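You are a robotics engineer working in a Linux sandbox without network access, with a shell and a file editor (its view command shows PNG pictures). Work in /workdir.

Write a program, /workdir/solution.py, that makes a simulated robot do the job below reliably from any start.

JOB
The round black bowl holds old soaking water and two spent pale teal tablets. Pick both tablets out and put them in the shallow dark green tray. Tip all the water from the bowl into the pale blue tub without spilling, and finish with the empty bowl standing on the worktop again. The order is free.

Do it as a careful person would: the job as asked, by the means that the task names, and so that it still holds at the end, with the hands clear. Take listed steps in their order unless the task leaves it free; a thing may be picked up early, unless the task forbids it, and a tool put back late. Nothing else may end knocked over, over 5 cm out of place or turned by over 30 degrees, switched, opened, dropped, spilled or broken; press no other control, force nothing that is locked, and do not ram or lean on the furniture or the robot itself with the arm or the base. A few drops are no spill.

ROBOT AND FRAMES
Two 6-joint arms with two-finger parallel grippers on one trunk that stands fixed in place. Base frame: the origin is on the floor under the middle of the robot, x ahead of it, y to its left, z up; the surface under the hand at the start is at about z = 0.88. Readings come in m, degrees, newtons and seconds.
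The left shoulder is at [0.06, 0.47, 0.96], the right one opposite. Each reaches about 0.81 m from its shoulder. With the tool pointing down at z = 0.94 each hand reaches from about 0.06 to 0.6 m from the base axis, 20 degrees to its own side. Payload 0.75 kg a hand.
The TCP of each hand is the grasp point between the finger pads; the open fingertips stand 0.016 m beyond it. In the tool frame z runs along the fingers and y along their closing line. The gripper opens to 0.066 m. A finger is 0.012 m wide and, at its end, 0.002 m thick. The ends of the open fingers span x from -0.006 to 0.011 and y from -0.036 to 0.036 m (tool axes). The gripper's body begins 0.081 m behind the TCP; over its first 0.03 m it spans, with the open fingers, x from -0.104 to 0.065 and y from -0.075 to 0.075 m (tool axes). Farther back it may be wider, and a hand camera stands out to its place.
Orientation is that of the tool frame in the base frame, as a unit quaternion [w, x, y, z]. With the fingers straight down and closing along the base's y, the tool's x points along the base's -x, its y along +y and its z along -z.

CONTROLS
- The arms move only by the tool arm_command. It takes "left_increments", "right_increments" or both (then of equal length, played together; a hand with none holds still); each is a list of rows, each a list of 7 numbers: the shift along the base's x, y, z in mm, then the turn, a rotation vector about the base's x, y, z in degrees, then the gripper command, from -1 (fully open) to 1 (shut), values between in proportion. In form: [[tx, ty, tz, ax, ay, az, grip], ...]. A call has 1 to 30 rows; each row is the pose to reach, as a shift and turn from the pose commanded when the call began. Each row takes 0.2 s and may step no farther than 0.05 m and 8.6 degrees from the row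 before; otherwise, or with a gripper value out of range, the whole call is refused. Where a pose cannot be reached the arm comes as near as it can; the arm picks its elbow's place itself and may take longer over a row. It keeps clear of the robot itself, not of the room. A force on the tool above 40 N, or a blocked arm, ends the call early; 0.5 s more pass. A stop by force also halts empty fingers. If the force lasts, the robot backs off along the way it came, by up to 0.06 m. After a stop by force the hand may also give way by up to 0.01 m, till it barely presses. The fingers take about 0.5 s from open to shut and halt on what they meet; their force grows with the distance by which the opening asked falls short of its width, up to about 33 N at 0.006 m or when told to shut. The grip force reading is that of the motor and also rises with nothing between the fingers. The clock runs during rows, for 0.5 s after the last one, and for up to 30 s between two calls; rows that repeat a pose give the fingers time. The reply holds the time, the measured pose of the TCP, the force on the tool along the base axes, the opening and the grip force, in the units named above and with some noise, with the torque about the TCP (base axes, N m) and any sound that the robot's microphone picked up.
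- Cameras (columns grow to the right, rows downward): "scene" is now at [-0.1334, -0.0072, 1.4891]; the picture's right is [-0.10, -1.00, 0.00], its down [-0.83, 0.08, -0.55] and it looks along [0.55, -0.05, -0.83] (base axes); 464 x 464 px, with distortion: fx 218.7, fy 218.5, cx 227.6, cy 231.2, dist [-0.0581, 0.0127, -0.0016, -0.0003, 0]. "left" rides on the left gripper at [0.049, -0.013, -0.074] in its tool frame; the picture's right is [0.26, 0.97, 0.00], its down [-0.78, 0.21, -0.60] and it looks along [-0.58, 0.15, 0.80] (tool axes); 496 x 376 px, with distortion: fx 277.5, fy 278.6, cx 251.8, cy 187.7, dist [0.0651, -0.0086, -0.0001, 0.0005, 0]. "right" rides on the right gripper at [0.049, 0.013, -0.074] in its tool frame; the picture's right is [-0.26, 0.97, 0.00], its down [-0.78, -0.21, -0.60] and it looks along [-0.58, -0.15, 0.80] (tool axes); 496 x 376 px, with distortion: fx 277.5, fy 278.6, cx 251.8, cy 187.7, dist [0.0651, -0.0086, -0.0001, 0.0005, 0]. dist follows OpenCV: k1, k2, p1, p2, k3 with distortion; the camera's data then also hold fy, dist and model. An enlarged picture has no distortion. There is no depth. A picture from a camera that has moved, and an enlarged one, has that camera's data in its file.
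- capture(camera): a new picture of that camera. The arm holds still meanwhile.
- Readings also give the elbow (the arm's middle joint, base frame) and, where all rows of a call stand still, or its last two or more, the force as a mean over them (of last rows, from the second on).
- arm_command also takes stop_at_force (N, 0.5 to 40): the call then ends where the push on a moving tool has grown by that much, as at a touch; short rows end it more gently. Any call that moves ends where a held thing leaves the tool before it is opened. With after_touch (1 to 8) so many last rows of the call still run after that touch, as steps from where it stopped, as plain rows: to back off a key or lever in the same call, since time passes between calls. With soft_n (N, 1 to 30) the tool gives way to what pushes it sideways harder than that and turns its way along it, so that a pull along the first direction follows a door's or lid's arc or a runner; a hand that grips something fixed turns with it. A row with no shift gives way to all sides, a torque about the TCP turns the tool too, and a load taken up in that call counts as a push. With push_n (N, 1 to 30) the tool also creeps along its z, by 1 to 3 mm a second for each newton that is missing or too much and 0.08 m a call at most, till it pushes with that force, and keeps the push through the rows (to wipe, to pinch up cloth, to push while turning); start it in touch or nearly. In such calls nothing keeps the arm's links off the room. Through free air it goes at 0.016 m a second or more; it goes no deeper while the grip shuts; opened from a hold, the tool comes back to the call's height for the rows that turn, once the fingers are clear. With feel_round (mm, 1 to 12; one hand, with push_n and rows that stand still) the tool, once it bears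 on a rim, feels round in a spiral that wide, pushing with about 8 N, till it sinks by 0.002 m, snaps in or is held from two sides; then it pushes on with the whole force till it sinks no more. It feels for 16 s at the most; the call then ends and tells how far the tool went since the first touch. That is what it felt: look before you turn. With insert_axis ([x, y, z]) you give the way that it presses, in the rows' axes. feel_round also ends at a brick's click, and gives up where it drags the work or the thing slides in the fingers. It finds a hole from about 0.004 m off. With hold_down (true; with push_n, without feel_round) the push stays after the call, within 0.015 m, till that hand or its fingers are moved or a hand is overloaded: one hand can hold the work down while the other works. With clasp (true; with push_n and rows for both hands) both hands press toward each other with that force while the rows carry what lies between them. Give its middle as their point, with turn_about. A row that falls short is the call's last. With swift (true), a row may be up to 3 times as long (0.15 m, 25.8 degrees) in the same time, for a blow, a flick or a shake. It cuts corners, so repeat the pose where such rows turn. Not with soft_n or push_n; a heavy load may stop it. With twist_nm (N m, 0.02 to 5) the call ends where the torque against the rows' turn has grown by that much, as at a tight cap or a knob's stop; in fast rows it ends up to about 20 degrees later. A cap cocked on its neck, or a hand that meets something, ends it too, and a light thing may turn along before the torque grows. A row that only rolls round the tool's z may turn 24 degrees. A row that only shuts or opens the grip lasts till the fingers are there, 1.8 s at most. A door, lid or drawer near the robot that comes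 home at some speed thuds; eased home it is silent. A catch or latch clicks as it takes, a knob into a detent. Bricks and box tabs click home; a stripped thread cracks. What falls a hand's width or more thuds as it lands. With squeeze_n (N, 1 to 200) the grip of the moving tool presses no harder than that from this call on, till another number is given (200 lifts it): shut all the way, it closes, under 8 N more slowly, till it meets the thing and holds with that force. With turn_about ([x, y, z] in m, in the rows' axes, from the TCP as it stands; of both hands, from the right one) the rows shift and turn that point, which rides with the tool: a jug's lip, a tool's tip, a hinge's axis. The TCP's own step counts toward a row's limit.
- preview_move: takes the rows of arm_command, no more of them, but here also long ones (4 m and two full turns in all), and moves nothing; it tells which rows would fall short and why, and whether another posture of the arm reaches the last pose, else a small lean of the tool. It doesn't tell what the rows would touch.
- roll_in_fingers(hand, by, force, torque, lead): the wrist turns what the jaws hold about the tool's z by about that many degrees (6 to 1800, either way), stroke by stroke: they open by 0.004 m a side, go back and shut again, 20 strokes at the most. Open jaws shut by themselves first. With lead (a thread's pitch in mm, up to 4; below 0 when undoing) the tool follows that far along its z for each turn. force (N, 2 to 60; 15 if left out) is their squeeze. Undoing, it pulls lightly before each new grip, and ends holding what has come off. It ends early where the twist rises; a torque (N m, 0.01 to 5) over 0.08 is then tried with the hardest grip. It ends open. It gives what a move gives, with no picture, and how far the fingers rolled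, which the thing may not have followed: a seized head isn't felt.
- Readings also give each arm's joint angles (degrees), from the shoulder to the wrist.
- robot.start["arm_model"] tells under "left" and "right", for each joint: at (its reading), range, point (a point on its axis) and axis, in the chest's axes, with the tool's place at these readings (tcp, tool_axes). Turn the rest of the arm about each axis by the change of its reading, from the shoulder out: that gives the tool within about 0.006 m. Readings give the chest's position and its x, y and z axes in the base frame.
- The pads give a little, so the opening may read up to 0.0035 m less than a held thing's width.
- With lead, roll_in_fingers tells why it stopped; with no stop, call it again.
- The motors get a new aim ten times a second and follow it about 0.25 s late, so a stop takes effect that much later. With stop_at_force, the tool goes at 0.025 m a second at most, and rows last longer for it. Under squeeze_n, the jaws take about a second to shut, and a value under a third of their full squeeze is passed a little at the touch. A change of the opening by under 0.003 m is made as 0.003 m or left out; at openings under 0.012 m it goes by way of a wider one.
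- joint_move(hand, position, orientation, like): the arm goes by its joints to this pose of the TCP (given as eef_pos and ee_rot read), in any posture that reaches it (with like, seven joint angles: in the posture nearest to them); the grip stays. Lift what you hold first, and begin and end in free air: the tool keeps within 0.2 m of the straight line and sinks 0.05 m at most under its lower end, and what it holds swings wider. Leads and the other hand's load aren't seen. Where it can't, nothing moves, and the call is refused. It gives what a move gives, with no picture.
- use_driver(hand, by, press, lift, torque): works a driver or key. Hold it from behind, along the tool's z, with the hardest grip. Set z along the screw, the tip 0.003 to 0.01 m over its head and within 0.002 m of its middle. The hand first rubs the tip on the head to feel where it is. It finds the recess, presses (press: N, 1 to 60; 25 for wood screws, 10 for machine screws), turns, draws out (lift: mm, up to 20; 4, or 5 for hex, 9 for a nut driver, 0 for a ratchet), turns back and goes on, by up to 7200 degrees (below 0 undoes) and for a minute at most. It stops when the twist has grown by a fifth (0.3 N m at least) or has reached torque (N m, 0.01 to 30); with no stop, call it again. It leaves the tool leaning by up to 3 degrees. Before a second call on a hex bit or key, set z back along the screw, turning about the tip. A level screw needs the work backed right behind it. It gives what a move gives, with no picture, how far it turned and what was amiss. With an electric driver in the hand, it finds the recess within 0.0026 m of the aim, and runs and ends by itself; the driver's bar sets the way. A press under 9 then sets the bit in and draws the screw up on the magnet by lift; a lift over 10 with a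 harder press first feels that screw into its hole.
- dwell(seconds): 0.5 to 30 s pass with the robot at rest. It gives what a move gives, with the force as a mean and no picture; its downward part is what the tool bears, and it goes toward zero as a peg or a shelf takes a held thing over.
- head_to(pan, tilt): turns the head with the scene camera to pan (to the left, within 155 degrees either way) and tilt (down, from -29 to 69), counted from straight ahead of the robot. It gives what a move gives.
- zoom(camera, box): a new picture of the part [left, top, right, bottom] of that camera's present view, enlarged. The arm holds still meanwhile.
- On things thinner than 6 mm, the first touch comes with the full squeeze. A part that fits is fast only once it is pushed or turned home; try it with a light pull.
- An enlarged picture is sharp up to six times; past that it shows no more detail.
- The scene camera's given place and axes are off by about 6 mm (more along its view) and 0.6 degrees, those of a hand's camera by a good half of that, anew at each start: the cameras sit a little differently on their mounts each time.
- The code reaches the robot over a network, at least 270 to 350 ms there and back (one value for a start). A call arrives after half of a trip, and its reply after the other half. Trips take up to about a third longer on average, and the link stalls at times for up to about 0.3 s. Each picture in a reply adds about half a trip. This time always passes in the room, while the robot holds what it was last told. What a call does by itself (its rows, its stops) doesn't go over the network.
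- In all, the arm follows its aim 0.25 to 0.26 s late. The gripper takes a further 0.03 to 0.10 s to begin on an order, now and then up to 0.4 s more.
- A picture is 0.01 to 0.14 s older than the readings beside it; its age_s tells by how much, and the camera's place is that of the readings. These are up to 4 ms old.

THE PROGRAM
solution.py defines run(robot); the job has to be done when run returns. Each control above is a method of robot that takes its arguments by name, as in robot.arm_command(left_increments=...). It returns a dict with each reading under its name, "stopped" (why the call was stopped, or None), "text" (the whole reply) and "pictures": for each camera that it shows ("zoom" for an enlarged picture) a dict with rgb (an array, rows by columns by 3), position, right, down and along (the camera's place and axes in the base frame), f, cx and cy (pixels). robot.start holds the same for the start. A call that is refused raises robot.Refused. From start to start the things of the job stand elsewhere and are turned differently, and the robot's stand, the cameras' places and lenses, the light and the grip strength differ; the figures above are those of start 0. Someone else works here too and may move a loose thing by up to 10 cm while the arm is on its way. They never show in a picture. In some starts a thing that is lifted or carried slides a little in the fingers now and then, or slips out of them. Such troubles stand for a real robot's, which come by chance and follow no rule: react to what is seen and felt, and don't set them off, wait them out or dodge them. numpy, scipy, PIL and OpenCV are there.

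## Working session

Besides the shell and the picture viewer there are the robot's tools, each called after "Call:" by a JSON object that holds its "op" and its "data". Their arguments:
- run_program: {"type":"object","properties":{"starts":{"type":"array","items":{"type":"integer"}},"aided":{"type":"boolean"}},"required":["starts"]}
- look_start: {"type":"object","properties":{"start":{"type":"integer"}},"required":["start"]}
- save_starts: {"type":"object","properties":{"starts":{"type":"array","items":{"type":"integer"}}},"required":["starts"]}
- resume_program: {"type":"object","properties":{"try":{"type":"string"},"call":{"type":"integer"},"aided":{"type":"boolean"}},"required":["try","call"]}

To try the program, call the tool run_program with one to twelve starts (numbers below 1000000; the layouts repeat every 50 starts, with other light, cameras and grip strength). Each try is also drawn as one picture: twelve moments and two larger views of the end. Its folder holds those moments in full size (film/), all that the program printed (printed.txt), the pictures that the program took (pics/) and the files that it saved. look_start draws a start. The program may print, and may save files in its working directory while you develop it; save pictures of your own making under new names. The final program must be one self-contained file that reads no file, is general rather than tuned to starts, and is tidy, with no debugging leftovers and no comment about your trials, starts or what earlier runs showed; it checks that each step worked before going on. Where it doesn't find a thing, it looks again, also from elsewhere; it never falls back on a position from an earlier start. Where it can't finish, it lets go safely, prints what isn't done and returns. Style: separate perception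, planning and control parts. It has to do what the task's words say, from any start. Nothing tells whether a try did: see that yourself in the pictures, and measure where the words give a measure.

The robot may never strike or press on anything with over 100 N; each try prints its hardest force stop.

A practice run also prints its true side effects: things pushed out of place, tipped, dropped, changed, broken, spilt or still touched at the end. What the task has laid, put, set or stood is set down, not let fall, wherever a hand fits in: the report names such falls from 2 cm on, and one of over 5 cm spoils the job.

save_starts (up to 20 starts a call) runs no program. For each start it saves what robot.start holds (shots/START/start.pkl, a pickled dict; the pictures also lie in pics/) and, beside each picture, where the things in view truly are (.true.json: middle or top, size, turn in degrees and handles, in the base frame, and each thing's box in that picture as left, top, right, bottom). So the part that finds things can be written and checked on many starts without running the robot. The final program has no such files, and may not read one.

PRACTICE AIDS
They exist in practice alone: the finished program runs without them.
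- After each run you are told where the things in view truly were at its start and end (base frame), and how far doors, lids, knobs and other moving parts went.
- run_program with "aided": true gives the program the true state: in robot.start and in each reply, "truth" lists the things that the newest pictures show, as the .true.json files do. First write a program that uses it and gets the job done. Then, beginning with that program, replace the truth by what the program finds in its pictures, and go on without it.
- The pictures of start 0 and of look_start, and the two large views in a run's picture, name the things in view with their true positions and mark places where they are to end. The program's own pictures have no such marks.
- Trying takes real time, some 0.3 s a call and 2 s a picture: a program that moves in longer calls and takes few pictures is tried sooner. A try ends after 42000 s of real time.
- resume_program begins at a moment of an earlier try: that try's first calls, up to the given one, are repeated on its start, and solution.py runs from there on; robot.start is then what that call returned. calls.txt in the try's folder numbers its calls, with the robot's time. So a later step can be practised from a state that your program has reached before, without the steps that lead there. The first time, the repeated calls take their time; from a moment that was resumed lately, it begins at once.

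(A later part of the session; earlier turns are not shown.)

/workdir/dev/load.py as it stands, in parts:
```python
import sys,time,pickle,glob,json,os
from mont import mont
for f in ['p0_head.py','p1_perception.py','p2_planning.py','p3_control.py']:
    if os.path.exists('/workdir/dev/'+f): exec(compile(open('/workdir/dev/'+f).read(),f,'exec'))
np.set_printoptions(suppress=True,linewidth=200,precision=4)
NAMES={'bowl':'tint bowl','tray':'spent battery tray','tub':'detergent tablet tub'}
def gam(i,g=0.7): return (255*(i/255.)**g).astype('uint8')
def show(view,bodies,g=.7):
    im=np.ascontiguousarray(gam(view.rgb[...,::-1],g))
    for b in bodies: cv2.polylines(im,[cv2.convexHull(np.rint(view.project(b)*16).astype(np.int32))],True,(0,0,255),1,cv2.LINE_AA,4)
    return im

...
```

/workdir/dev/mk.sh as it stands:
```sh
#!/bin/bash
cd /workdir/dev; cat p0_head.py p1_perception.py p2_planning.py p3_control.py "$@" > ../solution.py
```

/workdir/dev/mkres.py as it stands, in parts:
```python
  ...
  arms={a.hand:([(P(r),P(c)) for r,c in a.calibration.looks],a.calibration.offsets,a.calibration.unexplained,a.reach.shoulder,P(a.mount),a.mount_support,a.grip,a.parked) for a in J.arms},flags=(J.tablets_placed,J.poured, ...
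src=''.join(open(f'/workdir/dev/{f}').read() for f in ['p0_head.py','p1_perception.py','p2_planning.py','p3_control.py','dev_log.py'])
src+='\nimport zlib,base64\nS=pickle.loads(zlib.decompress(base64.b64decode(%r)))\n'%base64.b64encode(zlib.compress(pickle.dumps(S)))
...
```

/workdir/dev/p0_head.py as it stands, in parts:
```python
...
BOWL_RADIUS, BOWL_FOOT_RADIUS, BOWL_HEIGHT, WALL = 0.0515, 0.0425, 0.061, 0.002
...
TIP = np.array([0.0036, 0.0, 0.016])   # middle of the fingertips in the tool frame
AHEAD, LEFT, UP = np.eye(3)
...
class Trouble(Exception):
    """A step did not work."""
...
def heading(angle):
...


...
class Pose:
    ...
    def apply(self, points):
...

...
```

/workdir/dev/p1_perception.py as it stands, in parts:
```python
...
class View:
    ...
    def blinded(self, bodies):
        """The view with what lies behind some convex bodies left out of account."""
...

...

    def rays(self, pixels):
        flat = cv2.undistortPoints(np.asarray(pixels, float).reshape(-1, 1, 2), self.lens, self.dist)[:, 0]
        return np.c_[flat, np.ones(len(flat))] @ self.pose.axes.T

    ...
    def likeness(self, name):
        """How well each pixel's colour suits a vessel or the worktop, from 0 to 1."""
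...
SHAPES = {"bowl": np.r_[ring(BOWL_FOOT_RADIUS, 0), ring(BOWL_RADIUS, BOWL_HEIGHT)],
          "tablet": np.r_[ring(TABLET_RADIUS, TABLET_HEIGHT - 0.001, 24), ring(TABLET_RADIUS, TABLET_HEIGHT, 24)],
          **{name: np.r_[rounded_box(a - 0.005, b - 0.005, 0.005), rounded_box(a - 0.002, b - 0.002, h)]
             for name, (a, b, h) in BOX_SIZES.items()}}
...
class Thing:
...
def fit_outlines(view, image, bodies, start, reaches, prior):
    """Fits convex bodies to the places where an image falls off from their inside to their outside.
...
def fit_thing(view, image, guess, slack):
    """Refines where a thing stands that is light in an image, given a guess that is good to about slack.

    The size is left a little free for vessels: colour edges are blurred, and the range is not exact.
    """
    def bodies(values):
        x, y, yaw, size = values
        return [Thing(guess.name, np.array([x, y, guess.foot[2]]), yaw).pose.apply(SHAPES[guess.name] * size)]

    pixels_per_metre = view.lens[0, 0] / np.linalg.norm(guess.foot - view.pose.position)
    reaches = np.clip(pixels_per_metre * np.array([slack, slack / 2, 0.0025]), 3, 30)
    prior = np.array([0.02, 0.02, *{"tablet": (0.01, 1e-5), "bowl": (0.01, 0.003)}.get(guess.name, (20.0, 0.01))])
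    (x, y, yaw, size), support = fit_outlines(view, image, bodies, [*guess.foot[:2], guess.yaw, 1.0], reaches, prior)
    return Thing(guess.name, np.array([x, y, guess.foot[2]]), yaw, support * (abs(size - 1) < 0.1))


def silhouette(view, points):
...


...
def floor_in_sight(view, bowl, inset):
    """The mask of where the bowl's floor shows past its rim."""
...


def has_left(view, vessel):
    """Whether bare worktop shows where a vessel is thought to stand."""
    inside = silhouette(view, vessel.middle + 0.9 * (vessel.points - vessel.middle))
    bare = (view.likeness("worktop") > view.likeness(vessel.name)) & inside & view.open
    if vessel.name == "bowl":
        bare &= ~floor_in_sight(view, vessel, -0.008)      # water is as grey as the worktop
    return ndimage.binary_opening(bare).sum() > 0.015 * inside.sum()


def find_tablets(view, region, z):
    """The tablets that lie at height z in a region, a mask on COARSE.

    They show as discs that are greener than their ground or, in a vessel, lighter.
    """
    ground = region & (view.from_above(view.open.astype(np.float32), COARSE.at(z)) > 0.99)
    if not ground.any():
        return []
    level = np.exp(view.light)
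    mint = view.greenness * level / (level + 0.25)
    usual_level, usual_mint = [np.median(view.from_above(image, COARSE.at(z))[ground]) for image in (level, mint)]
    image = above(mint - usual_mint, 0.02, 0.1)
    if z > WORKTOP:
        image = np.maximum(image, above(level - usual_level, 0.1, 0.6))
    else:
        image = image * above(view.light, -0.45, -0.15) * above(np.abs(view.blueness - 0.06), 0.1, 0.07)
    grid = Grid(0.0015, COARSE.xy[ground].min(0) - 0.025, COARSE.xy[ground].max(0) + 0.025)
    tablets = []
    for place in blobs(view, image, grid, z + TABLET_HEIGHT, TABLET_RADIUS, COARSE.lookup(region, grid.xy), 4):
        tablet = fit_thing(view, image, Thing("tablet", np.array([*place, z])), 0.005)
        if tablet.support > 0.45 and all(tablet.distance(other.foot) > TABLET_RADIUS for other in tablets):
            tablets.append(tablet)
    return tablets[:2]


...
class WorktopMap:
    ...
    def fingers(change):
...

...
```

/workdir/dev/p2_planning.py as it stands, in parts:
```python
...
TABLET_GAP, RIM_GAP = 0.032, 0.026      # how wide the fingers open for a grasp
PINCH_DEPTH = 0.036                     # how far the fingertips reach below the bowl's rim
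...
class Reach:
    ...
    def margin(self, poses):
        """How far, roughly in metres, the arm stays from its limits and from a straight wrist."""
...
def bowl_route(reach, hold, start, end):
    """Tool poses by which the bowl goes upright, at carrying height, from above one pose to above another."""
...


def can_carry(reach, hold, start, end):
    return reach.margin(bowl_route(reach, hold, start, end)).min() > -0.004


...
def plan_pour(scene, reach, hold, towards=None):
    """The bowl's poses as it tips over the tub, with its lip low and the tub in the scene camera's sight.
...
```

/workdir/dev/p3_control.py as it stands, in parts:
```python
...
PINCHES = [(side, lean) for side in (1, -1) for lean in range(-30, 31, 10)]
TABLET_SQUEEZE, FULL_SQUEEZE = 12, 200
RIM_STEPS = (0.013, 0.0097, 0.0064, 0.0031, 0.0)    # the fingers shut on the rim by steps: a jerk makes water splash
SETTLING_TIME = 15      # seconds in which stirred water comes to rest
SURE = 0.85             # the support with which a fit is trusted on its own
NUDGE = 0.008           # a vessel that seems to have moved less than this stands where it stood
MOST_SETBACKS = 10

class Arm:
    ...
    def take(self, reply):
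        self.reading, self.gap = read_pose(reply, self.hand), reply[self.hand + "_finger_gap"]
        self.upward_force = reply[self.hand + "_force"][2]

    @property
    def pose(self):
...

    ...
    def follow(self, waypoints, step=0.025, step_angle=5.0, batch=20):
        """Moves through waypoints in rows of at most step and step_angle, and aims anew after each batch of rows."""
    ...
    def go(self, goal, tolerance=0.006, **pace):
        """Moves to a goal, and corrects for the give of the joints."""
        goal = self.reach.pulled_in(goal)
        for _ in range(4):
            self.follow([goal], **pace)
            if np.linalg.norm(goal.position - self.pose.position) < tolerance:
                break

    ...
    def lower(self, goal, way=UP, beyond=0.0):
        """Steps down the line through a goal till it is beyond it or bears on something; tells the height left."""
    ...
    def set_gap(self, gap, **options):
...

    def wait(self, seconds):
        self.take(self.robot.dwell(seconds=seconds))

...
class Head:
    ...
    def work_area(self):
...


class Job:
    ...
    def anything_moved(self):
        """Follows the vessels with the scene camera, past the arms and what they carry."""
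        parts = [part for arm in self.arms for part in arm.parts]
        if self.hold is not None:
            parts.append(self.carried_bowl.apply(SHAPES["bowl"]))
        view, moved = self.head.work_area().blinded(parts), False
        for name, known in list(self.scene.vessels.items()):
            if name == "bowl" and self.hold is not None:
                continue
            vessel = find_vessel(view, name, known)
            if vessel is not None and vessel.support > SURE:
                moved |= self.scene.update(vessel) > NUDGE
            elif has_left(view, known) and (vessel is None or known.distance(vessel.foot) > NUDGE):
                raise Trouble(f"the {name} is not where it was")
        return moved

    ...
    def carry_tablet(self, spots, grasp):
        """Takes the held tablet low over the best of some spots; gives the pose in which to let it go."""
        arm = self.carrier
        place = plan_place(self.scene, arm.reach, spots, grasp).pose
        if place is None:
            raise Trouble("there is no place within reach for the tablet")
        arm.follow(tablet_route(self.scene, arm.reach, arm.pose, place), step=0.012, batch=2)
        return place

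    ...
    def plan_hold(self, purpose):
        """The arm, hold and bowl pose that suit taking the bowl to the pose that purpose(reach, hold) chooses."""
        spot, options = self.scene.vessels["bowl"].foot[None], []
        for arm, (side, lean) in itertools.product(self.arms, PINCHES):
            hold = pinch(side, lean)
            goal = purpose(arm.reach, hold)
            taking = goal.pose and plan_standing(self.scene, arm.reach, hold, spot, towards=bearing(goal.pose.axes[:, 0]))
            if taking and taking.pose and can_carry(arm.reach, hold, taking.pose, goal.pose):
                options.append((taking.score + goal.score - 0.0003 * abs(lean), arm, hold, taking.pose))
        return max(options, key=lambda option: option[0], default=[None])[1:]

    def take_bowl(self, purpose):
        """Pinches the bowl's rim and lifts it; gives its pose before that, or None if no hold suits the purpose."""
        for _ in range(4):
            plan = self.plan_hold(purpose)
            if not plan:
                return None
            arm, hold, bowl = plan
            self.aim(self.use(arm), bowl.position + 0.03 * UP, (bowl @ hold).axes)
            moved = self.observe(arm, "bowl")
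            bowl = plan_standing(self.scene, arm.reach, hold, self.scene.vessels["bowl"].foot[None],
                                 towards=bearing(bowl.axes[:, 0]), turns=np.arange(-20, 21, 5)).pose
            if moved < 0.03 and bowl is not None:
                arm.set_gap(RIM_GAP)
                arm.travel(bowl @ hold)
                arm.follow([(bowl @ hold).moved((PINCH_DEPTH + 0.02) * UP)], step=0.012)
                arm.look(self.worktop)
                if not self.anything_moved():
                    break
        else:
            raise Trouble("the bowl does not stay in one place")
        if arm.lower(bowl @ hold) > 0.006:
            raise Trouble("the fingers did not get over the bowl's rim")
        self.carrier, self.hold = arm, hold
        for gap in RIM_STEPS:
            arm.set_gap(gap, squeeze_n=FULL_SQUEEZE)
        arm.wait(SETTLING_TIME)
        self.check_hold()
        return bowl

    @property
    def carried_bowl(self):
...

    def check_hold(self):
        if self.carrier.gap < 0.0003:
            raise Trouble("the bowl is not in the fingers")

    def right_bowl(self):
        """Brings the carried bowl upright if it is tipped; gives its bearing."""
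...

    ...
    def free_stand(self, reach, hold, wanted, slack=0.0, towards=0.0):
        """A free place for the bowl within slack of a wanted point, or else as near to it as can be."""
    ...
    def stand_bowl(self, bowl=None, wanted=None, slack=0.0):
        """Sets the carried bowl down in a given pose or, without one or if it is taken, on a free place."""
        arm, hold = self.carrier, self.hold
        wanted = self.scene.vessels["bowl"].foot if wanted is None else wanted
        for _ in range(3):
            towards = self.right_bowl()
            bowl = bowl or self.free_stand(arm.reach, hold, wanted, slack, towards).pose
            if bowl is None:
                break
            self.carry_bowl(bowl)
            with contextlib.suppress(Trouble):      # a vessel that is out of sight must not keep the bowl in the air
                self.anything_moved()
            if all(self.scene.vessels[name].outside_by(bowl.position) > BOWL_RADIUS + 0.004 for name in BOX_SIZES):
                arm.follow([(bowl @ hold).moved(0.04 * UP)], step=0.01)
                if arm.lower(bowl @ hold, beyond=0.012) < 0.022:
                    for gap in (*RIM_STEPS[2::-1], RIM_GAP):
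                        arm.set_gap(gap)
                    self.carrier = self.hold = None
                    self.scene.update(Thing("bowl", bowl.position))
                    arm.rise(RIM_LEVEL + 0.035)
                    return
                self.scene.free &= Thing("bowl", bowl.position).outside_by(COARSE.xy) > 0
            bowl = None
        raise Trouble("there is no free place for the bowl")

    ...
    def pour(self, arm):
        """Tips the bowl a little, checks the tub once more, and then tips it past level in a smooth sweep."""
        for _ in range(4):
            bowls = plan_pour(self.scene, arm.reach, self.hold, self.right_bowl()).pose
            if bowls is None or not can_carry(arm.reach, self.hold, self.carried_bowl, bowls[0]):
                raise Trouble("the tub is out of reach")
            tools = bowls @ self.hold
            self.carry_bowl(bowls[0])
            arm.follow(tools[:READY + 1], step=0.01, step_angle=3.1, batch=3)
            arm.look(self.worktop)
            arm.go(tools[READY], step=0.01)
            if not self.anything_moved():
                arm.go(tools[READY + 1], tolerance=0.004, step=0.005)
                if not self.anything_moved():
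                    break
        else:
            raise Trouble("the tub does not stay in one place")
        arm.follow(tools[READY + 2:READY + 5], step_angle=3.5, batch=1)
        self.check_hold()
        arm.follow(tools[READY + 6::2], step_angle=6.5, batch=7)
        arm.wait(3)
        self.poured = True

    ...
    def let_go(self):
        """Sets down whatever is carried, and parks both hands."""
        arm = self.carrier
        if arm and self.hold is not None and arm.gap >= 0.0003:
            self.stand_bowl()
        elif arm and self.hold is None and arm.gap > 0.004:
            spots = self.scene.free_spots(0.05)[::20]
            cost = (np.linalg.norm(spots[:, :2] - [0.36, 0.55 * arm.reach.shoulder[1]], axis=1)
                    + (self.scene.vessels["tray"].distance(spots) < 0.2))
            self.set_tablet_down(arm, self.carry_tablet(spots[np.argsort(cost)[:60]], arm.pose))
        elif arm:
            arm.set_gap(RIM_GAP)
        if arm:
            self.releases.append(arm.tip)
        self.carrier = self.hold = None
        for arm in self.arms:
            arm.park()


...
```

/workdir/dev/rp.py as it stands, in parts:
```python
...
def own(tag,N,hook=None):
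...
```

```bash
cd /workdir/dev; python - <<'E'
import re
def sub(f,a,b):
    s=open(f).read(); assert s.count(a)==1,(f,a,s.count(a)); open(f,'w').write(s.replace(a,b))
P,Q,C='p1_perception.py','p2_planning.py','p3_control.py'
# perception
sub(P,'''def find_tablets(view, region, z):''','''def slide_of(view, bowl):
    """How far a carried bowl has slid down its own axis from a pose; 0 if the view doesn't tell."""
    def body(change):
        return [bowl.apply(SHAPES["bowl"] - change[2] * UP) + [*change[:2], 0]]

    change, support = fit_outlines(view, view.darkness, body, np.zeros(3), (12, 6, 3), np.array([0.003, 0.003, 0.015]))
    return change[2] if support > 0.7 else 0.0


def find_tablets(view, region, z):''')
# planning
sub(Q,'''def can_carry(reach, hold, start, end):
    return reach.margin(bowl_route(reach, hold, start, end)).min() > -0.004
''','''def carrying_margin(reach, hold, start, end):
    return reach.margin(bowl_route(reach, hold, start, end)).min()
''')
# control
sub(C,'''            if taking and taking.pose and can_carry(arm.reach, hold, taking.pose, goal.pose):
                options.append((taking.score + goal.score - 0.0003 * abs(lean), arm, hold, taking.pose))
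''','''            margin = carrying_margin(arm.reach, hold, taking.pose, goal.pose) if taking and taking.pose else -np.inf
            if margin > -0.004:
                options.append((taking.score + goal.score + min(margin, 0.01) - 0.0003 * abs(lean), arm, hold, taking.pose))
''')
sub(C,'''not can_carry(arm.reach, self.hold, self.carried_bowl, bowls[0]):''','''carrying_margin(arm.reach, self.hold, self.carried_bowl, bowls[0]) < -0.01:''')
sub(C,'''        self.upward_force = reply[self.hand + "_force"][2]
''','''        self.upward_force, self.grip_force = reply[self.hand + "_force"][2], reply[self.hand + "_finger_force"]
''')
sub(C,'''    def wait(self, seconds):''','''    def shut_by_steps(self):
        """Shuts the fingers on the bowl's rim; tells whether they hold it firmly."""
        for gap in (*RIM_STEPS, 0.0, 0.0, 0.0):
            with contextlib.suppress(Trouble):      # a rim that settles between the fingers may end the call
                self.set_gap(gap, squeeze_n=FULL_SQUEEZE)
            if gap == 0 and self.grip_force > FIRM_GRIP:
                return self.gap > EMPTY_GAP
        return False

    def open_by_steps(self):
        for gap in (*RIM_STEPS[:1:-1], RIM_GAP):
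            self.set_gap(gap)

    def wait(self, seconds):''')
sub(C,'''TABLET_SQUEEZE, FULL_SQUEEZE = 12, 200
RIM_STEPS = (0.013, 0.0097, 0.0064, 0.0031, 0.0)    # the fingers shut on the rim by steps: a jerk makes water splash
''','''TABLET_SQUEEZE, FULL_SQUEEZE, FIRM_GRIP = 12, 200, 12
EMPTY_GAP = 0.0003
RIM_STEPS = (0.013, 0.0097, 0.0064, 0.0031)     # the fingers shut on the rim by steps: a jerk makes water splash
''')
sub(C,'''        for gap in (*RIM_STEPS[:1:-1], RIM_GAP):''','''        for gap in (*RIM_STEPS[2::-1], RIM_GAP):''')
sub(C,'''        self.carrier, self.hold = arm, hold
        for gap in RIM_STEPS:
            arm.set_gap(gap, squeeze_n=FULL_SQUEEZE)
        arm.wait(SETTLING_TIME)
        self.check_hold()
        return bowl
''','''        if not arm.shut_by_steps():
            arm.open_by_steps()
            raise Trouble("the fingers did not get a firm hold of the bowl")
        self.carrier, self.hold = arm, hold
        arm.wait(SETTLING_TIME)
        return bowl
''')
sub(C,'''        if self.carrier.gap < 0.0003:
            raise Trouble("the bowl is not in the fingers")
''','''        if self.carrier.gap < EMPTY_GAP:
            raise Trouble("the bowl is not in the fingers")
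''')
sub(C,'arm.gap >= 0.0003','arm.gap >= EMPTY_GAP')
sub(C,'''                    for gap in (*RIM_STEPS[2::-1], RIM_GAP):
                        arm.set_gap(gap)
''','''                    arm.open_by_steps()
''')
sub(C,'''        """Follows the vessels with the scene camera, past the arms and what they carry."""
        parts = [part for arm in self.arms for part in arm.parts]
        if self.hold is not None:
            parts.append(self.carried_bowl.apply(SHAPES["bowl"]))
        view, moved = self.head.work_area().blinded(parts), False
''','''        """Follows the vessels with the scene camera, past the arms; a carried bowl may have slid in the fingers."""
        view, moved = self.head.work_area().blinded([part for arm in self.arms for part in arm.parts]), False
        if self.hold is not None:
            slide = slide_of(view, self.carried_bowl)
            if slide > NUDGE:
                self.hold, moved = self.hold.moved(slide * UP), True
            view = view.blinded([self.carried_bowl.apply(SHAPES["bowl"])])
''')
E
grep -n "hold" p3_control.py | sed -n 1,80p
```

```text
105:        """Shuts the fingers on the bowl's rim; tells whether they hold it firmly."""
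174:    """The steps of the job. After a setback it puts down what it holds, looks afresh and goes on."""
181:        self.carrier = self.hold = None     # the arm that carries something; its pose on the bowl if it is that
278:        return [tablet for tablet in found if self.scene.holder(tablet.foot) == name]
282:        name = self.scene.holder(place)
300:        if self.hold is not None:
303:                self.hold, moved = self.hold.moved(slide * UP), True
306:            if name == "bowl" and self.hold is not None:
342:            waiting = [tablet for tablet in self.scene.tablets if self.scene.holder(tablet.foot) != "tray"]
361:        self.observe(arm, self.scene.holder(place))
405:            if moved < NUDGE and self.scene.tablet_clearance(place.apply(holding_points(0.01))) > 0:
426:    def plan_hold(self, purpose):
427:        """The arm, hold and bowl pose that suit taking the bowl to the pose that purpose(reach, hold) chooses."""
430:            hold = pinch(side, lean)
431:            goal = purpose(arm.reach, hold)
432:            taking = goal.pose and plan_standing(self.scene, arm.reach, hold, spot, towards=bearing(goal.pose.axes[:, 0]))
433:            margin = carrying_margin(arm.reach, hold, taking.pose, goal.pose) if taking and taking.pose else -np.inf
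435:                options.append((taking.score + goal.score + min(margin, 0.01) - 0.0003 * abs(lean), arm, hold, taking.pose))
439:        """Pinches the bowl's rim and lifts it; gives its pose before that, or None if no hold suits the purpose."""
441:            plan = self.plan_hold(purpose)
444:            arm, hold, bowl = plan
445:            self.aim(self.use(arm), bowl.position + 0.03 * UP, (bowl @ hold).axes)
447:            bowl = plan_standing(self.scene, arm.reach, hold, self.scene.vessels["bowl"].foot[None],
451:                arm.travel(bowl @ hold)
452:                arm.follow([(bowl @ hold).moved((PINCH_DEPTH + 0.02) * UP)], step=0.012)
458:        if arm.lower(bowl @ hold) > 0.006:
462:            raise Trouble("the fingers did not get a firm hold of the bowl")
463:        self.carrier, self.hold = arm, hold
469:        return self.carrier.pose @ self.hold.inverse()
471:    def check_hold(self):
478:            self.carrier.follow(righting_route(self.carrier.reach, self.hold, self.carried_bowl), step=0.015, batch=6)
483:        route = bowl_route(self.carrier.reach, self.hold, self.carried_bowl, bowl)
485:        self.check_hold()
487:        self.check_hold()
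489:    def free_stand(self, reach, hold, wanted, slack=0.0, towards=0.0):
495:        return plan_standing(self.scene, reach, hold, spots[nearest], cost[nearest], towards, np.arange(-180, 180, 30))
499:        arm, hold = self.carrier, self.hold
503:            bowl = bowl or self.free_stand(arm.reach, hold, wanted, slack, towards).pose
510:                arm.follow([(bowl @ hold).moved(0.04 * UP)], step=0.01)
511:                if arm.lower(bowl @ hold, beyond=0.012) < 0.022:
513:                    self.carrier = self.hold = None
525:        if self.take_bowl(lambda reach, hold: self.free_stand(reach, hold, wanted, slack)) is None:
533:        def start_of_pour(reach, hold):
534:            pour = plan_pour(self.scene, reach, hold)
550:            bowls = plan_pour(self.scene, arm.reach, self.hold, self.right_bowl()).pose
551:            if bowls is None or carrying_margin(arm.reach, self.hold, self.carried_bowl, bowls[0]) < -0.01:
553:            tools = bowls @ self.hold
565:        self.check_hold()
583:        self.poured = self.bowl_stands = not holds_water(view, bowl)
590:        if arm and self.hold is not None and arm.gap >= EMPTY_GAP:
592:        elif arm and self.hold is None and arm.gap > 0.004:
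601:        self.carrier = self.hold = None
```

```bash
cd /workdir/dev; python - <<'E'
def sub(f,a,b):
    s=open(f).read(); assert s.count(a)==1,(f,a,s.count(a)); open(f,'w').write(s.replace(a,b))
P,Q,C='p1_perception.py','p2_planning.py','p3_control.py'
sub(C,'if slide > NUDGE:','if slide > SLIDE:')
sub(C,'''MOST_SETBACKS = 10''','''SLIDE = 0.01            # the least slide of the bowl in the fingers that the scene camera can be sure of
MOST_SETBACKS = 10''')
sub(C,'''        arm, hold = self.carrier, self.hold
        wanted = self.scene.vessels["bowl"].foot if wanted is None else wanted
        for _ in range(3):
            towards = self.right_bowl()
            bowl = bowl or self.free_stand(arm.reach, hold, wanted, slack, towards).pose
''','''        arm = self.carrier
        wanted = self.scene.vessels["bowl"].foot if wanted is None else wanted
        for early in (0.022, PINCH_DEPTH, PINCH_DEPTH):     # an early touch in two places means that the bowl has slid
            towards = self.right_bowl()
            bowl = bowl or self.free_stand(arm.reach, self.hold, wanted, slack, towards).pose
''')
sub(C,'''                arm.follow([(bowl @ hold).moved(0.04 * UP)], step=0.01)
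                if arm.lower(bowl @ hold, beyond=0.012) < 0.022:
''','''                arm.follow([(bowl @ self.hold).moved(0.045 * UP)], step=0.01)
                if arm.lower(bowl @ self.hold, beyond=0.015) < early:
''')
sub(C,'''        for _ in range(4):
            bowls = plan_pour(''','''        for _ in range(4):
            if self.hold.apply(TIP)[2] > BOWL_HEIGHT - PINCH_DEPTH / 2:
                raise Trouble("the bowl is sliding out of the fingers")
            bowls = plan_pour(''')
E
cat t62.py; cat t52.py
```

```text
import rp,numpy as np,cv2
np.set_printoptions(suppress=True,precision=4,linewidth=200)
def hook(G):
    f=G['can_carry']
    def w(reach,hold,a,b):
        r=f(reach,hold,a,b); i=len(G['LOG'].log)
        if i>100 and (i>140 or abs(G['lean_of'](hold)+30)<1): print(i,'lean %.0f side %s'%(G['lean_of'](hold),hold.axes[0,1].round()),'from %.0f to %.0f'%(G['bearing'](a.axes[:,0]),G['bearing'](b.axes[:,0])),b.position,'margin %.4f'%reach.margin(G['bowl_route'](reach,hold,a,b)).min(),r)
        return r
    G['can_carry']=w
rp.own('029_start60',145,hook)
def hook(G):
    f=G['has_left']
    def w(view,vessel):
        r=f(view,vessel)
        if r:
            inside=G['silhouette'](view,vessel.middle+0.9*(vessel.points-vessel.middle))
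            bare=G['ndimage'].binary_opening((view.likeness('worktop')>view.likeness(vessel.name))&inside&view.open)
            im=(255*(view.rgb[...,::-1]/255)**.7).astype('uint8').copy(); im[bare]=(0,0,255); im[~view.open]//=2
            cv2.drawContours(im,cv2.findContours(inside.astype('uint8'),0,2)[0],-1,(0,255,255)); cv2.imwrite('v.png',cv2.resize(im,None,fx=1.5,fy=1.5)); print(bare.sum()/inside.sum(),view.pose.position)
        return r
    G['has_left']=w
rp.own('029_start14',57,hook)
# scene-camera vessel checks of old runs with the current finder: would anything be flagged wrongly?
from load import *
from rp import own
for tag in sys.argv[1:]:
    V=[]
    def hook(G):
        h=G['has_left']
        def w(v,t):
            V.append((len(G['LOG'].log),v,Thing(t.name,t.foot.copy(),t.yaw))); return h(v,t)
        G['has_left']=w
    J,G,L=own(tag,9999,hook); out=[]; t0=time.time()
    for n,v,t in V:
        v.__class__=View; f=find_vessel(v,t.name,t); left=has_left(v,t)
        if left or f is None or t.distance(f.foot)>.004: out.append('%d%s %s%s %s'%(n,L['log'][n-1][0][0],t.name,' LEFT'*bool(left),'none' if f is None else 'd%.0f s%.2f'%(t.distance(f.foot)*1000,f.support)))
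    print(tag,len(V),'%.2fs'%((time.time()-t0)/len(V)),' | '.join(out),flush=True)
```

```bash
cd /workdir/dev; cat > t64.py <<'E'
# has_left on all hand views of some runs: share of 'bare' for the true place and for places shifted by 15, 30 mm, by opening width
from load import *
from rp import own
def share(view,vessel,mm):
    inside=silhouette(view,vessel.middle+0.9*(vessel.points-vessel.middle))
    bare=(view.likeness('worktop')>view.likeness(vessel.name))&inside&view.open
    if vessel.name=='bowl': bare&=~floor_in_sight(view,vessel,-0.008)
    w=max(3,int(mm/1000*view.lens[0,0]/np.linalg.norm(vessel.middle-view.pose.position)))
    b=ndimage.binary_opening(bare) if mm==0 else ndimage.binary_opening(bare,np.ones((w,w)))
    return b.sum()/inside.sum()
R=[]
for tag in sys.argv[1:]:
    V=[]
    def hook(G):
        h=G['find_vessel']
        def w(v,n,near=None):
            r=h(v,n,near)
            if near is not None and G['LOG'].log[-1][0]=='capture': 
                t=r if r is not None and r.support>.85 else near
                V.append((len(G['LOG'].log),v,Thing(t.name,t.foot.copy(),t.yaw)))
            return r
        G['find_vessel']=w
    own(tag,9999,hook)
    for n,v,t in V:
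        v.__class__=View
        R.append([[share(v,Thing(t.name,t.foot+d*heading(37.*n),t.yaw),mm) for d in (0,.02,.04)] for mm in (0,4,6)])
        if R[-1][0][0]>.008: print(tag,n,t.name,np.round(R[-1],3).tolist())
R=np.array(R); print(len(R)); print((R>.015).mean(0))
E
python t64.py 029_start14 029_start13 029_start11 025_start9 025_start10
```

```text
029_start14 55 tray [[0.032, 0.041, 0.042], [0.0, 0.0, 0.0], [0.0, 0.0, 0.0]]
029_start14 149 tray [[0.011, 0.013, 0.018], [0.0, 0.0, 0.0], [0.0, 0.0, 0.0]]
029_start11 123 bowl [[0.014, 0.146, 0.199], [0.012, 0.138, 0.193], [0.01, 0.121, 0.165]]
57
[[0.0175 0.9123 0.9649]
 [0.     0.8947 0.9298]
 [0.     0.8772 0.8947]]
```

```bash
cd /workdir/dev; python - <<'E'
def sub(f,a,b):
    s=open(f).read(); assert s.count(a)==1,(f,a,s.count(a)); open(f,'w').write(s.replace(a,b))
P,Q,C='p1_perception.py','p2_planning.py','p3_control.py'
sub(P,'''    return ndimage.binary_opening(bare).sum() > 0.015 * inside.sum()''','''    glint = max(int(0.003 * view.magnification(vessel.middle)), 1)     # thin glints are as grey, too
    return ndimage.binary_opening(bare, iterations=glint).sum() > 0.015 * inside.sum()''')
sub(P,'''    def rays(self, pixels):''','''    def magnification(self, point):
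        """Pixels to the metre at a point."""
        return self.lens[0, 0] / np.linalg.norm(point - self.pose.position)

    def rays(self, pixels):''')
sub(P,'''    pixels_per_metre = view.lens[0, 0] / np.linalg.norm(guess.foot - view.pose.position)
    reaches = np.clip(pixels_per_metre * np.array''','''    reaches = np.clip(view.magnification(guess.foot) * np.array''')
E
sed -i 's/^        R.append.*/        R.append([[has_left(v,Thing(t.name,t.foot+d*heading(37.*n),t.yaw))*1. for d in (0,.02,.04)]])/' t64.py; python t64.py 029_start14 029_start13 029_start11 025_start9 025_start10
./mk.sh dev_log.py; python -c "import sys; sys.path.insert(0,'..'); import solution"
```

```text
57
[[0.     0.8772 0.8947]]
```

Call:
{"op": "run_program", "data": {"starts": [60,15,17,18,19,50], "aided": true}}

```text
start 60: the program ran to its end; ended at 480 s after 271 calls; force stops 0; side effects: none; picture: runs/031_start60/film.png
truly, at the start (base frame, m): cleaning tablet middle [0.371, 0.111, 0.888], turned 163.0 degrees; spent battery tray middle [0.561, 0.107, 0.895], turned -112.0 degrees; cleaning tablet middle [0.401, 0.101, 0.888], turned 163.0 degrees; tint bowl middle [0.386, 0.106, 0.91], turned 163.0 degrees; detergent tablet tub middle [0.457, -0.15, 0.897], turned -141.0 degrees; brush cup middle [0.448, -0.53, 0.928], turned 0.0 degrees; powder brush middle [0.42, -0.65, 0.888], turned 0.0 degrees; powder brush middle [0.42, -0.685, 0.888], turned 0.0 degrees; press-on nail holder middle [0.578, 0.28, 0.894], turned -90.0 degrees; comb middle [0.583, -0.45, 0.883], turned -90.0 degrees; press-on nail holder middle [0.633, 0.28, 0.894], turned -90.0 degrees
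truly, at the end (base frame, m): cleaning tablet middle [0.591, 0.104, 0.887], turned 175.0 degrees; spent battery tray middle [0.561, 0.107, 0.895], turned -112.0 degrees; cleaning tablet middle [0.557, 0.101, 0.887], turned 132.0 degrees; tint bowl middle [0.369, 0.085, 0.91], turned 154.0 degrees; detergent tablet tub middle [0.457, -0.15, 0.897], turned -141.0 degrees; brush cup middle [0.448, -0.53, 0.928], turned 0.0 degrees; powder brush middle [0.42, -0.65, 0.888], turned 0.0 degrees; powder brush middle [0.42, -0.685, 0.888], turned 0.0 degrees; nail lamp start button middle [0.593, 0.415, 0.968], slid to -0.0 (shut 0.0, open 0.003); comb middle [0.583, -0.45, 0.883], turned -90.0 degrees; nail polish cap middle [0.596, 0.615, 0.936], turned -63.0 degrees; nail lamp middle [0.623, 0.46, 0.922], turned -90.0 degrees; nail polish bottle middle [0.596, 0.615, 0.905], turned -63.0 degrees; nail polish cap middle [0.608, 0.66, 0.936], turned -72.0 degrees; press-on nail holder middle [0.578, 0.28, 0.894], turned -90.0 degrees; nail polish cap middle [0.596, 0.705, 0.936], turned -81.0 degrees
truly, parts that move: nail lamp start button slides from 0 (shut) to 3 (open) mm: -0 at the start, -0 to -0 on the way, -0 at the end; heated hair brush switch slides from 0 (shut) to 13 (open) mm: -0 at the start, -0 to -0 on the way, -0 at the end; powder compact lid turns from 0 (shut) to 125 (open) degrees: -0 at the start, -0 to -0 on the way, -0 at the end; make-up mirror switch slides from 0 (shut) to 13 (open) mm: 0 at the start, 0 to 0 on the way, 0 at the end; brush washer start button slides from 0 (shut) to 3 (open) mm: -0 at the start, -0 to -0 on the way, -0 at the end; make-up mirror head turns from 0 (shut) to 30 (open) degrees: 0 at the start, 0 to 0 on the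 way, 0 at the end; felt bit turns from 0 (shut) to 360 (open) degrees: -0 at the start, -0 to -0 on the way, -0 at the end; scrub disc turns from 0 (shut) to 360 (open) degrees: -0 at the start, -0 to -0 on the way, -0 at the end
Setback: the fingers did not get a firm hold of the bowl
Done.

start 15: the program ran to its end; ended at 915 s after 532 calls; force stops 1, the hardest at 40 N; side effects: spilled 19 ml or g; something was spilt; picture: runs/031_start15/film.png
truly, at the start (base frame, m): cleaning tablet middle [0.423, 0.062, 0.888], turned 44.0 degrees; spent battery tray middle [0.399, 0.247, 0.895], turned -69.0 degrees; cleaning tablet middle [0.399, 0.04, 0.888], turned 44.0 degrees; tint bowl middle [0.411, 0.051, 0.91], turned 44.0 degrees; detergent tablet tub middle [0.302, -0.106, 0.897], turned -164.0 degrees; press-on nail holder middle [0.528, 0.28, 0.894], turned -90.0 degrees; nail lamp start button middle [0.543, 0.415, 0.968], slid to -0.0 (shut 0.0, open 0.003); heated hair brush middle [0.548, -0.18, 0.901], turned -90.0 degrees; press-on nail holder middle [0.583, 0.28, 0.894], turned -90.0 degrees; heat mat middle [0.548, -0.18, 0.881], turned -90.0 degrees; heated hair brush switch middle [0.548, -0.271, 0.916], slid to -0.0 (shut 0.0, open 0.013)
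truly, at the end (base frame, m): cleaning tablet middle [0.418, 0.278, 0.887], turned 64.0 degrees; spent battery tray middle [0.399, 0.247, 0.895], turned -69.0 degrees; cleaning tablet middle [0.399, 0.247, 0.887], turned 21.0 degrees; tint bowl middle [0.469, 0.143, 0.91], turned -81.0 degrees; detergent tablet tub middle [0.302, -0.106, 0.897], turned -164.0 degrees; brush cup middle [0.398, -0.53, 0.928], turned 0.0 degrees; powder brush middle [0.37, -0.65, 0.888], turned 0.0 degrees; powder brush middle [0.37, -0.685, 0.888], turned 0.0 degrees; nail lamp middle [0.573, 0.46, 0.922], turned -90.0 degrees; nail polish cap middle [0.546, 0.615, 0.936], turned -63.0 degrees; comb middle [0.533, -0.45, 0.883], turned -90.0 degrees; nail polish bottle middle [0.546, 0.615, 0.905], turned -63.0 degrees; nail polish cap middle [0.558, 0.66, 0.936], turned -72.0 degrees; press-on nail holder middle [0.528, 0.28, 0.894], turned -90.0 degrees; nail polish cap middle [0.546, 0.705, 0.936], turned -81.0 degrees; nail polish bottle middle [0.558, 0.66, 0.905], turned -72.0 degrees
truly, parts that move: nail lamp start button slides from 0 (shut) to 3 (open) mm: -0 at the start, -0 to -0 on the way, -0 at the end; heated hair brush switch slides from 0 (shut) to 13 (open) mm: -0 at the start, -0 to -0 on the way, 0 at the end; wax warmer dial turns from 0 (shut) to 240 (open) degrees: 0 at the start, 0 to 0 on the way, 0 at the end; powder compact lid turns from 0 (shut) to 125 (open) degrees: -0 at the start, -0 to -0 on the way, -0 at the end; brush washer start button slides from 0 (shut) to 3 (open) mm: -0 at the start, -0 to -0 on the way, -0 at the end; make-up mirror switch slides from 0 (shut) to 13 (open) mm: 0 at the start, 0 to 0 on the way, 0 at the end; felt bit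 turns from 0 (shut) to 360 (open) degrees: -0 at the start, -0 to -0 on the way, -0 at the end; scrub disc turns from 0 (shut) to 360 (open) degrees: -0 at the start, -0 to -0 on the way, -0 at the end
Setback: the bowl is sliding out of the fingers
Setback: the bowl is sliding out of the fingers
Setback: the bowl is sliding out of the fingers
Setback: the right arm was stopped: stopped in row 1 (right hand): the force on the tool passed its limit at 40 N (the readings are from after the stop); the commanded pose is now the measured one
Done.

start 17: the program ran to its end; ended at 394 s after 228 calls; force stops 0; side effects: none; picture: runs/031_start17/film.png
truly, at the start (base frame, m): cleaning tablet middle [0.321, 0.081, 0.888], turned -61.0 degrees; spent battery tray middle [0.519, 0.047, 0.895], turned -93.0 degrees; cleaning tablet middle [0.305, 0.109, 0.888], turned -61.0 degrees; tint bowl middle [0.313, 0.095, 0.91], turned -61.0 degrees; detergent tablet tub middle [0.29, -0.097, 0.897], turned -92.0 degrees; brush cup middle [0.398, -0.58, 0.928], turned 0.0 degrees; press-on nail holder middle [0.528, 0.23, 0.894], turned -90.0 degrees; powder brush middle [0.37, -0.7, 0.888], turned 0.0 degrees; nail lamp start button middle [0.543, 0.365, 0.968], slid to -0.0 (shut 0.0, open 0.003); comb middle [0.533, -0.5, 0.883], turned -90.0 degrees; heated hair brush switch middle [0.548, -0.321, 0.916], slid to -0.0 (shut 0.0, open 0.013); powder brush middle [0.37, -0.735, 0.888], turned 0.0 degrees; press-on nail holder middle [0.583, 0.23, 0.894], turned -90.0 degrees; nail lamp middle [0.573, 0.41, 0.922], turned -90.0 degrees; wig stand middle [0.728, -0.4, 1.048], turned -90.0 degrees; heat mat middle [0.548, -0.23, 0.881], turned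 -90.0 degrees
truly, at the end (base frame, m): cleaning tablet middle [0.496, 0.058, 0.887], turned -2.0 degrees; spent battery tray middle [0.519, 0.047, 0.895], turned -93.0 degrees; cleaning tablet middle [0.525, 0.032, 0.887], turned -43.0 degrees; tint bowl middle [0.298, 0.102, 0.91], turned -56.0 degrees; detergent tablet tub middle [0.29, -0.097, 0.897], turned -92.0 degrees; brush cup middle [0.398, -0.58, 0.928], turned 0.0 degrees; nail lamp start button middle [0.543, 0.365, 0.968], slid to -0.0 (shut 0.0, open 0.003); nail polish cap middle [0.546, 0.565, 0.936], turned -63.0 degrees; powder brush middle [0.37, -0.7, 0.888], turned 0.0 degrees; comb middle [0.533, -0.5, 0.883], turned -90.0 degrees; nail polish cap middle [0.558, 0.61, 0.936], turned -72.0 degrees; powder brush middle [0.37, -0.735, 0.888], turned 0.0 degrees; nail polish bottle middle [0.546, 0.565, 0.905], turned -63.0 degrees; nail lamp middle [0.573, 0.41, 0.922], turned -90.0 degrees; nail polish cap middle [0.546, 0.655, 0.936], turned -81.0 degrees; nail polish bottle middle [0.558, 0.61, 0.905], turned -72.0 degrees
truly, parts that move: nail lamp start button slides from 0 (shut) to 3 (open) mm: -0 at the start, -0 to -0 on the way, -0 at the end; heated hair brush switch slides from 0 (shut) to 13 (open) mm: -0 at the start, -0 to -0 on the way, -0 at the end; wax warmer dial turns from 0 (shut) to 240 (open) degrees: 0 at the start, 0 to 0 on the way, 0 at the end; powder compact lid turns from 0 (shut) to 125 (open) degrees: -0 at the start, -0 to -0 on the way, -0 at the end; make-up mirror head turns from 0 (shut) to 30 (open) degrees: 0 at the start, 0 to 0 on the way, 0 at the end; scrub disc turns from 0 (shut) to 360 (open) degrees: -0 at the start, -0 to -0 on the way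, -0 at the end; brush washer start button slides from 0 (shut) to 3 (open) mm: -0 at the start, -0 to -0 on the way, -0 at the end; make-up mirror switch slides from 0 (shut) to 13 (open) mm: 0 at the start, 0 to 0 on the way, 0 at the end
Done.

start 18: the program ran to its end; ended at 927 s after 543 calls; force stops 0; side effects: spilled 21 ml or g; something was spilt; picture: runs/031_start18/film.png
truly, at the start (base frame, m): cleaning tablet middle [0.279, 0.115, 0.888], turned -126.0 degrees; spent battery tray middle [0.459, 0.06, 0.895], turned 85.0 degrees; cleaning tablet middle [0.297, 0.141, 0.888], turned -126.0 degrees; tint bowl middle [0.288, 0.128, 0.91], turned -126.0 degrees; detergent tablet tub middle [0.321, -0.153, 0.897], turned -45.0 degrees; brush cup middle [0.398, -0.58, 0.928], turned 0.0 degrees; powder brush middle [0.37, -0.7, 0.888], turned 0.0 degrees; comb middle [0.533, -0.5, 0.883], turned -90.0 degrees; nail lamp start button middle [0.543, 0.365, 0.968], slid to -0.0 (shut 0.0, open 0.003); press-on nail holder middle [0.528, 0.23, 0.894], turned -90.0 degrees; powder brush middle [0.37, -0.735, 0.888], turned 0.0 degrees; press-on nail holder middle [0.583, 0.23, 0.894], turned -90.0 degrees; nail lamp middle [0.573, 0.41, 0.922], turned -90.0 degrees; wig stand middle [0.728, -0.4, 1.048], turned -90.0 degrees; heat mat middle [0.548, -0.23, 0.881], turned -90.0 degrees; heated hair brush middle [0.548, -0.23, 0.901], turned -90.0 degrees
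truly, at the end (base frame, m): cleaning tablet middle [0.43, 0.065, 0.887], turned -174.0 degrees; spent battery tray middle [0.459, 0.06, 0.895], turned 85.0 degrees; cleaning tablet middle [0.466, 0.05, 0.887], turned 121.0 degrees; tint bowl middle [0.308, 0.102, 0.91], turned -156.0 degrees; detergent tablet tub middle [0.321, -0.153, 0.897], turned -45.0 degrees; brush cup middle [0.398, -0.58, 0.928], turned 0.0 degrees; nail lamp start button middle [0.543, 0.365, 0.968], slid to -0.0 (shut 0.0, open 0.003); powder brush middle [0.37, -0.7, 0.888], turned 0.0 degrees; nail polish cap middle [0.546, 0.565, 0.936], turned -63.0 degrees; comb middle [0.533, -0.5, 0.883], turned -90.0 degrees; powder brush middle [0.37, -0.735, 0.888], turned 0.0 degrees; nail lamp middle [0.573, 0.41, 0.922], turned -90.0 degrees; nail polish cap middle [0.558, 0.61, 0.936], turned -72.0 degrees; nail polish bottle middle [0.546, 0.565, 0.905], turned -63.0 degrees; nail polish cap middle [0.546, 0.655, 0.936], turned -81.0 degrees; nail polish bottle middle [0.558, 0.61, 0.905], turned -72.0 degrees
truly, parts that move: nail lamp start button slides from 0 (shut) to 3 (open) mm: -0 at the start, -0 to -0 on the way, -0 at the end; heated hair brush switch slides from 0 (shut) to 13 (open) mm: -0 at the start, -0 to -0 on the way, -0 at the end; wax warmer dial turns from 0 (shut) to 240 (open) degrees: 0 at the start, 0 to 0 on the way, 0 at the end; powder compact lid turns from 0 (shut) to 125 (open) degrees: -0 at the start, -0 to -0 on the way, -0 at the end; brush washer start button slides from 0 (shut) to 3 (open) mm: -0 at the start, -0 to -0 on the way, -0 at the end; make-up mirror head turns from 0 (shut) to 30 (open) degrees: 0 at the start, 0 to 0 on the way, 0 at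 the end; make-up mirror switch slides from 0 (shut) to 13 (open) mm: 0 at the start, 0 to 0 on the way, 0 at the end; felt bit turns from 0 (shut) to 360 (open) degrees: -0 at the start, -0 to -0 on the way, -0 at the end
Setback: the bowl is sliding out of the fingers
Setback: the bowl is sliding out of the fingers
Setback: the bowl is sliding out of the fingers
Setback: the fingers did not get a firm hold of the bowl
Done.

start 19: the program ran to its end; ended at 434 s after 249 calls; force stops 0; side effects: none; picture: runs/031_start19/film.png
truly, at the start (base frame, m): cleaning tablet middle [0.337, 0.083, 0.888], turned -106.0 degrees; spent battery tray middle [0.518, 0.093, 0.895], turned 173.0 degrees; cleaning tablet middle [0.345, 0.113, 0.888], turned -106.0 degrees; tint bowl middle [0.341, 0.098, 0.91], turned -106.0 degrees; detergent tablet tub middle [0.301, -0.161, 0.897], turned -127.0 degrees; brush cup middle [0.398, -0.58, 0.928], turned 0.0 degrees; powder brush middle [0.37, -0.7, 0.888], turned 0.0 degrees; comb middle [0.533, -0.5, 0.883], turned -90.0 degrees; powder brush middle [0.37, -0.735, 0.888], turned 0.0 degrees; press-on nail holder middle [0.528, 0.23, 0.894], turned -90.0 degrees; nail lamp start button middle [0.543, 0.365, 0.968], slid to -0.0 (shut 0.0, open 0.003); press-on nail holder middle [0.583, 0.23, 0.894], turned -90.0 degrees; wig stand middle [0.728, -0.4, 1.048], turned -90.0 degrees; heat mat middle [0.548, -0.23, 0.881], turned -90.0 degrees; heated hair brush middle [0.548, -0.23, 0.901], turned -90.0 degrees
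truly, at the end (base frame, m): cleaning tablet middle [0.514, 0.095, 0.887], turned -9.0 degrees; spent battery tray middle [0.518, 0.093, 0.895], turned 173.0 degrees; cleaning tablet middle [0.537, 0.071, 0.887], turned -55.0 degrees; tint bowl middle [0.345, 0.085, 0.91], turned -102.0 degrees; detergent tablet tub middle [0.301, -0.161, 0.897], turned -127.0 degrees; brush cup middle [0.398, -0.58, 0.928], turned 0.0 degrees; nail lamp start button middle [0.543, 0.365, 0.968], slid to -0.0 (shut 0.0, open 0.003); nail polish cap middle [0.546, 0.565, 0.936], turned -63.0 degrees; powder brush middle [0.37, -0.7, 0.888], turned 0.0 degrees; comb middle [0.533, -0.5, 0.883], turned -90.0 degrees; nail polish cap middle [0.558, 0.61, 0.936], turned -72.0 degrees; powder brush middle [0.37, -0.735, 0.888], turned 0.0 degrees; nail polish bottle middle [0.546, 0.565, 0.905], turned -63.0 degrees; nail lamp middle [0.573, 0.41, 0.922], turned -90.0 degrees; nail polish cap middle [0.546, 0.655, 0.936], turned -81.0 degrees; nail polish bottle middle [0.558, 0.61, 0.905], turned -72.0 degrees
truly, parts that move: nail lamp start button slides from 0 (shut) to 3 (open) mm: -0 at the start, -0 to -0 on the way, -0 at the end; heated hair brush switch slides from 0 (shut) to 13 (open) mm: -0 at the start, -0 to -0 on the way, -0 at the end; wax warmer dial turns from 0 (shut) to 240 (open) degrees: 0 at the start, 0 to 0 on the way, 0 at the end; powder compact lid turns from 0 (shut) to 125 (open) degrees: -0 at the start, -0 to -0 on the way, -0 at the end; make-up mirror switch slides from 0 (shut) to 13 (open) mm: 0 at the start, 0 to 0 on the way, 0 at the end; make-up mirror head turns from 0 (shut) to 30 (open) degrees: 0 at the start, 0 to 0 on the way, 0 at the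 end; brush washer start button slides from 0 (shut) to 3 (open) mm: -0 at the start, -0 to -0 on the way, -0 at the end; felt bit turns from 0 (shut) to 360 (open) degrees: -0 at the start, -0 to -0 on the way, -0 at the end
Done.

start 50: the program ran to its end; ended at 406 s after 244 calls; force stops 0; side effects: none; picture: runs/031_start50/film.png
truly, at the start (base frame, m): cleaning tablet middle [0.317, 0.102, 0.888], turned -173.0 degrees; spent battery tray middle [0.547, 0.082, 0.895], turned 158.0 degrees; cleaning tablet middle [0.349, 0.106, 0.888], turned -173.0 degrees; tint bowl middle [0.333, 0.104, 0.91], turned -173.0 degrees; detergent tablet tub middle [0.44, -0.108, 0.897], turned -45.0 degrees; press-on nail holder middle [0.578, 0.28, 0.894], turned -90.0 degrees; heated hair brush middle [0.598, -0.18, 0.901], turned -90.0 degrees; nail lamp start button middle [0.593, 0.415, 0.968], slid to -0.0 (shut 0.0, open 0.003); heat mat middle [0.598, -0.18, 0.881], turned -90.0 degrees; heated hair brush switch middle [0.598, -0.271, 0.916], slid to -0.0 (shut 0.0, open 0.013)
truly, at the end (base frame, m): cleaning tablet middle [0.552, 0.074, 0.887], turned 151.0 degrees; spent battery tray middle [0.547, 0.082, 0.895], turned 158.0 degrees; cleaning tablet middle [0.532, 0.103, 0.887], turned 158.0 degrees; tint bowl middle [0.337, 0.085, 0.91], turned -162.0 degrees; detergent tablet tub middle [0.44, -0.108, 0.897], turned -45.0 degrees; brush cup middle [0.448, -0.53, 0.928], turned 0.0 degrees; powder brush middle [0.42, -0.65, 0.888], turned 0.0 degrees; powder brush middle [0.42, -0.685, 0.888], turned 0.0 degrees; comb middle [0.583, -0.45, 0.883], turned -90.0 degrees; nail polish cap middle [0.596, 0.615, 0.936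], turned -63.0 degrees; nail lamp middle [0.623, 0.46, 0.922], turned -90.0 degrees; nail polish bottle middle [0.596, 0.615, 0.905], turned -63.0 degrees; nail polish cap middle [0.608, 0.66, 0.936], turned -72.0 degrees
truly, parts that move: nail lamp start button slides from 0 (shut) to 3 (open) mm: -0 at the start, -0 to -0 on the way, -0 at the end; heated hair brush switch slides from 0 (shut) to 13 (open) mm: -0 at the start, -0 to -0 on the way, -0 at the end; powder compact lid turns from 0 (shut) to 125 (open) degrees: -0 at the start, -0 to -0 on the way, -0 at the end; make-up mirror switch slides from 0 (shut) to 13 (open) mm: 0 at the start, 0 to 0 on the way, 0 at the end; brush washer start button slides from 0 (shut) to 3 (open) mm: -0 at the start, -0 to -0 on the way, -0 at the end; felt bit turns from 0 (shut) to 360 (open) degrees: -0 at the start, -0 to -0 on the way, -0 at the end; scrub disc turns from 0 (shut) to 360 (open) degrees: -0 at the start, -0 to -0 on the way, -0 at the end; make-up mirror head turns from 0 (shut) to 30 (open) degrees: 0 at the start, 0 to 0 on the way, 0 at the end
Setback: the fingers missed the tablet
Done.
```

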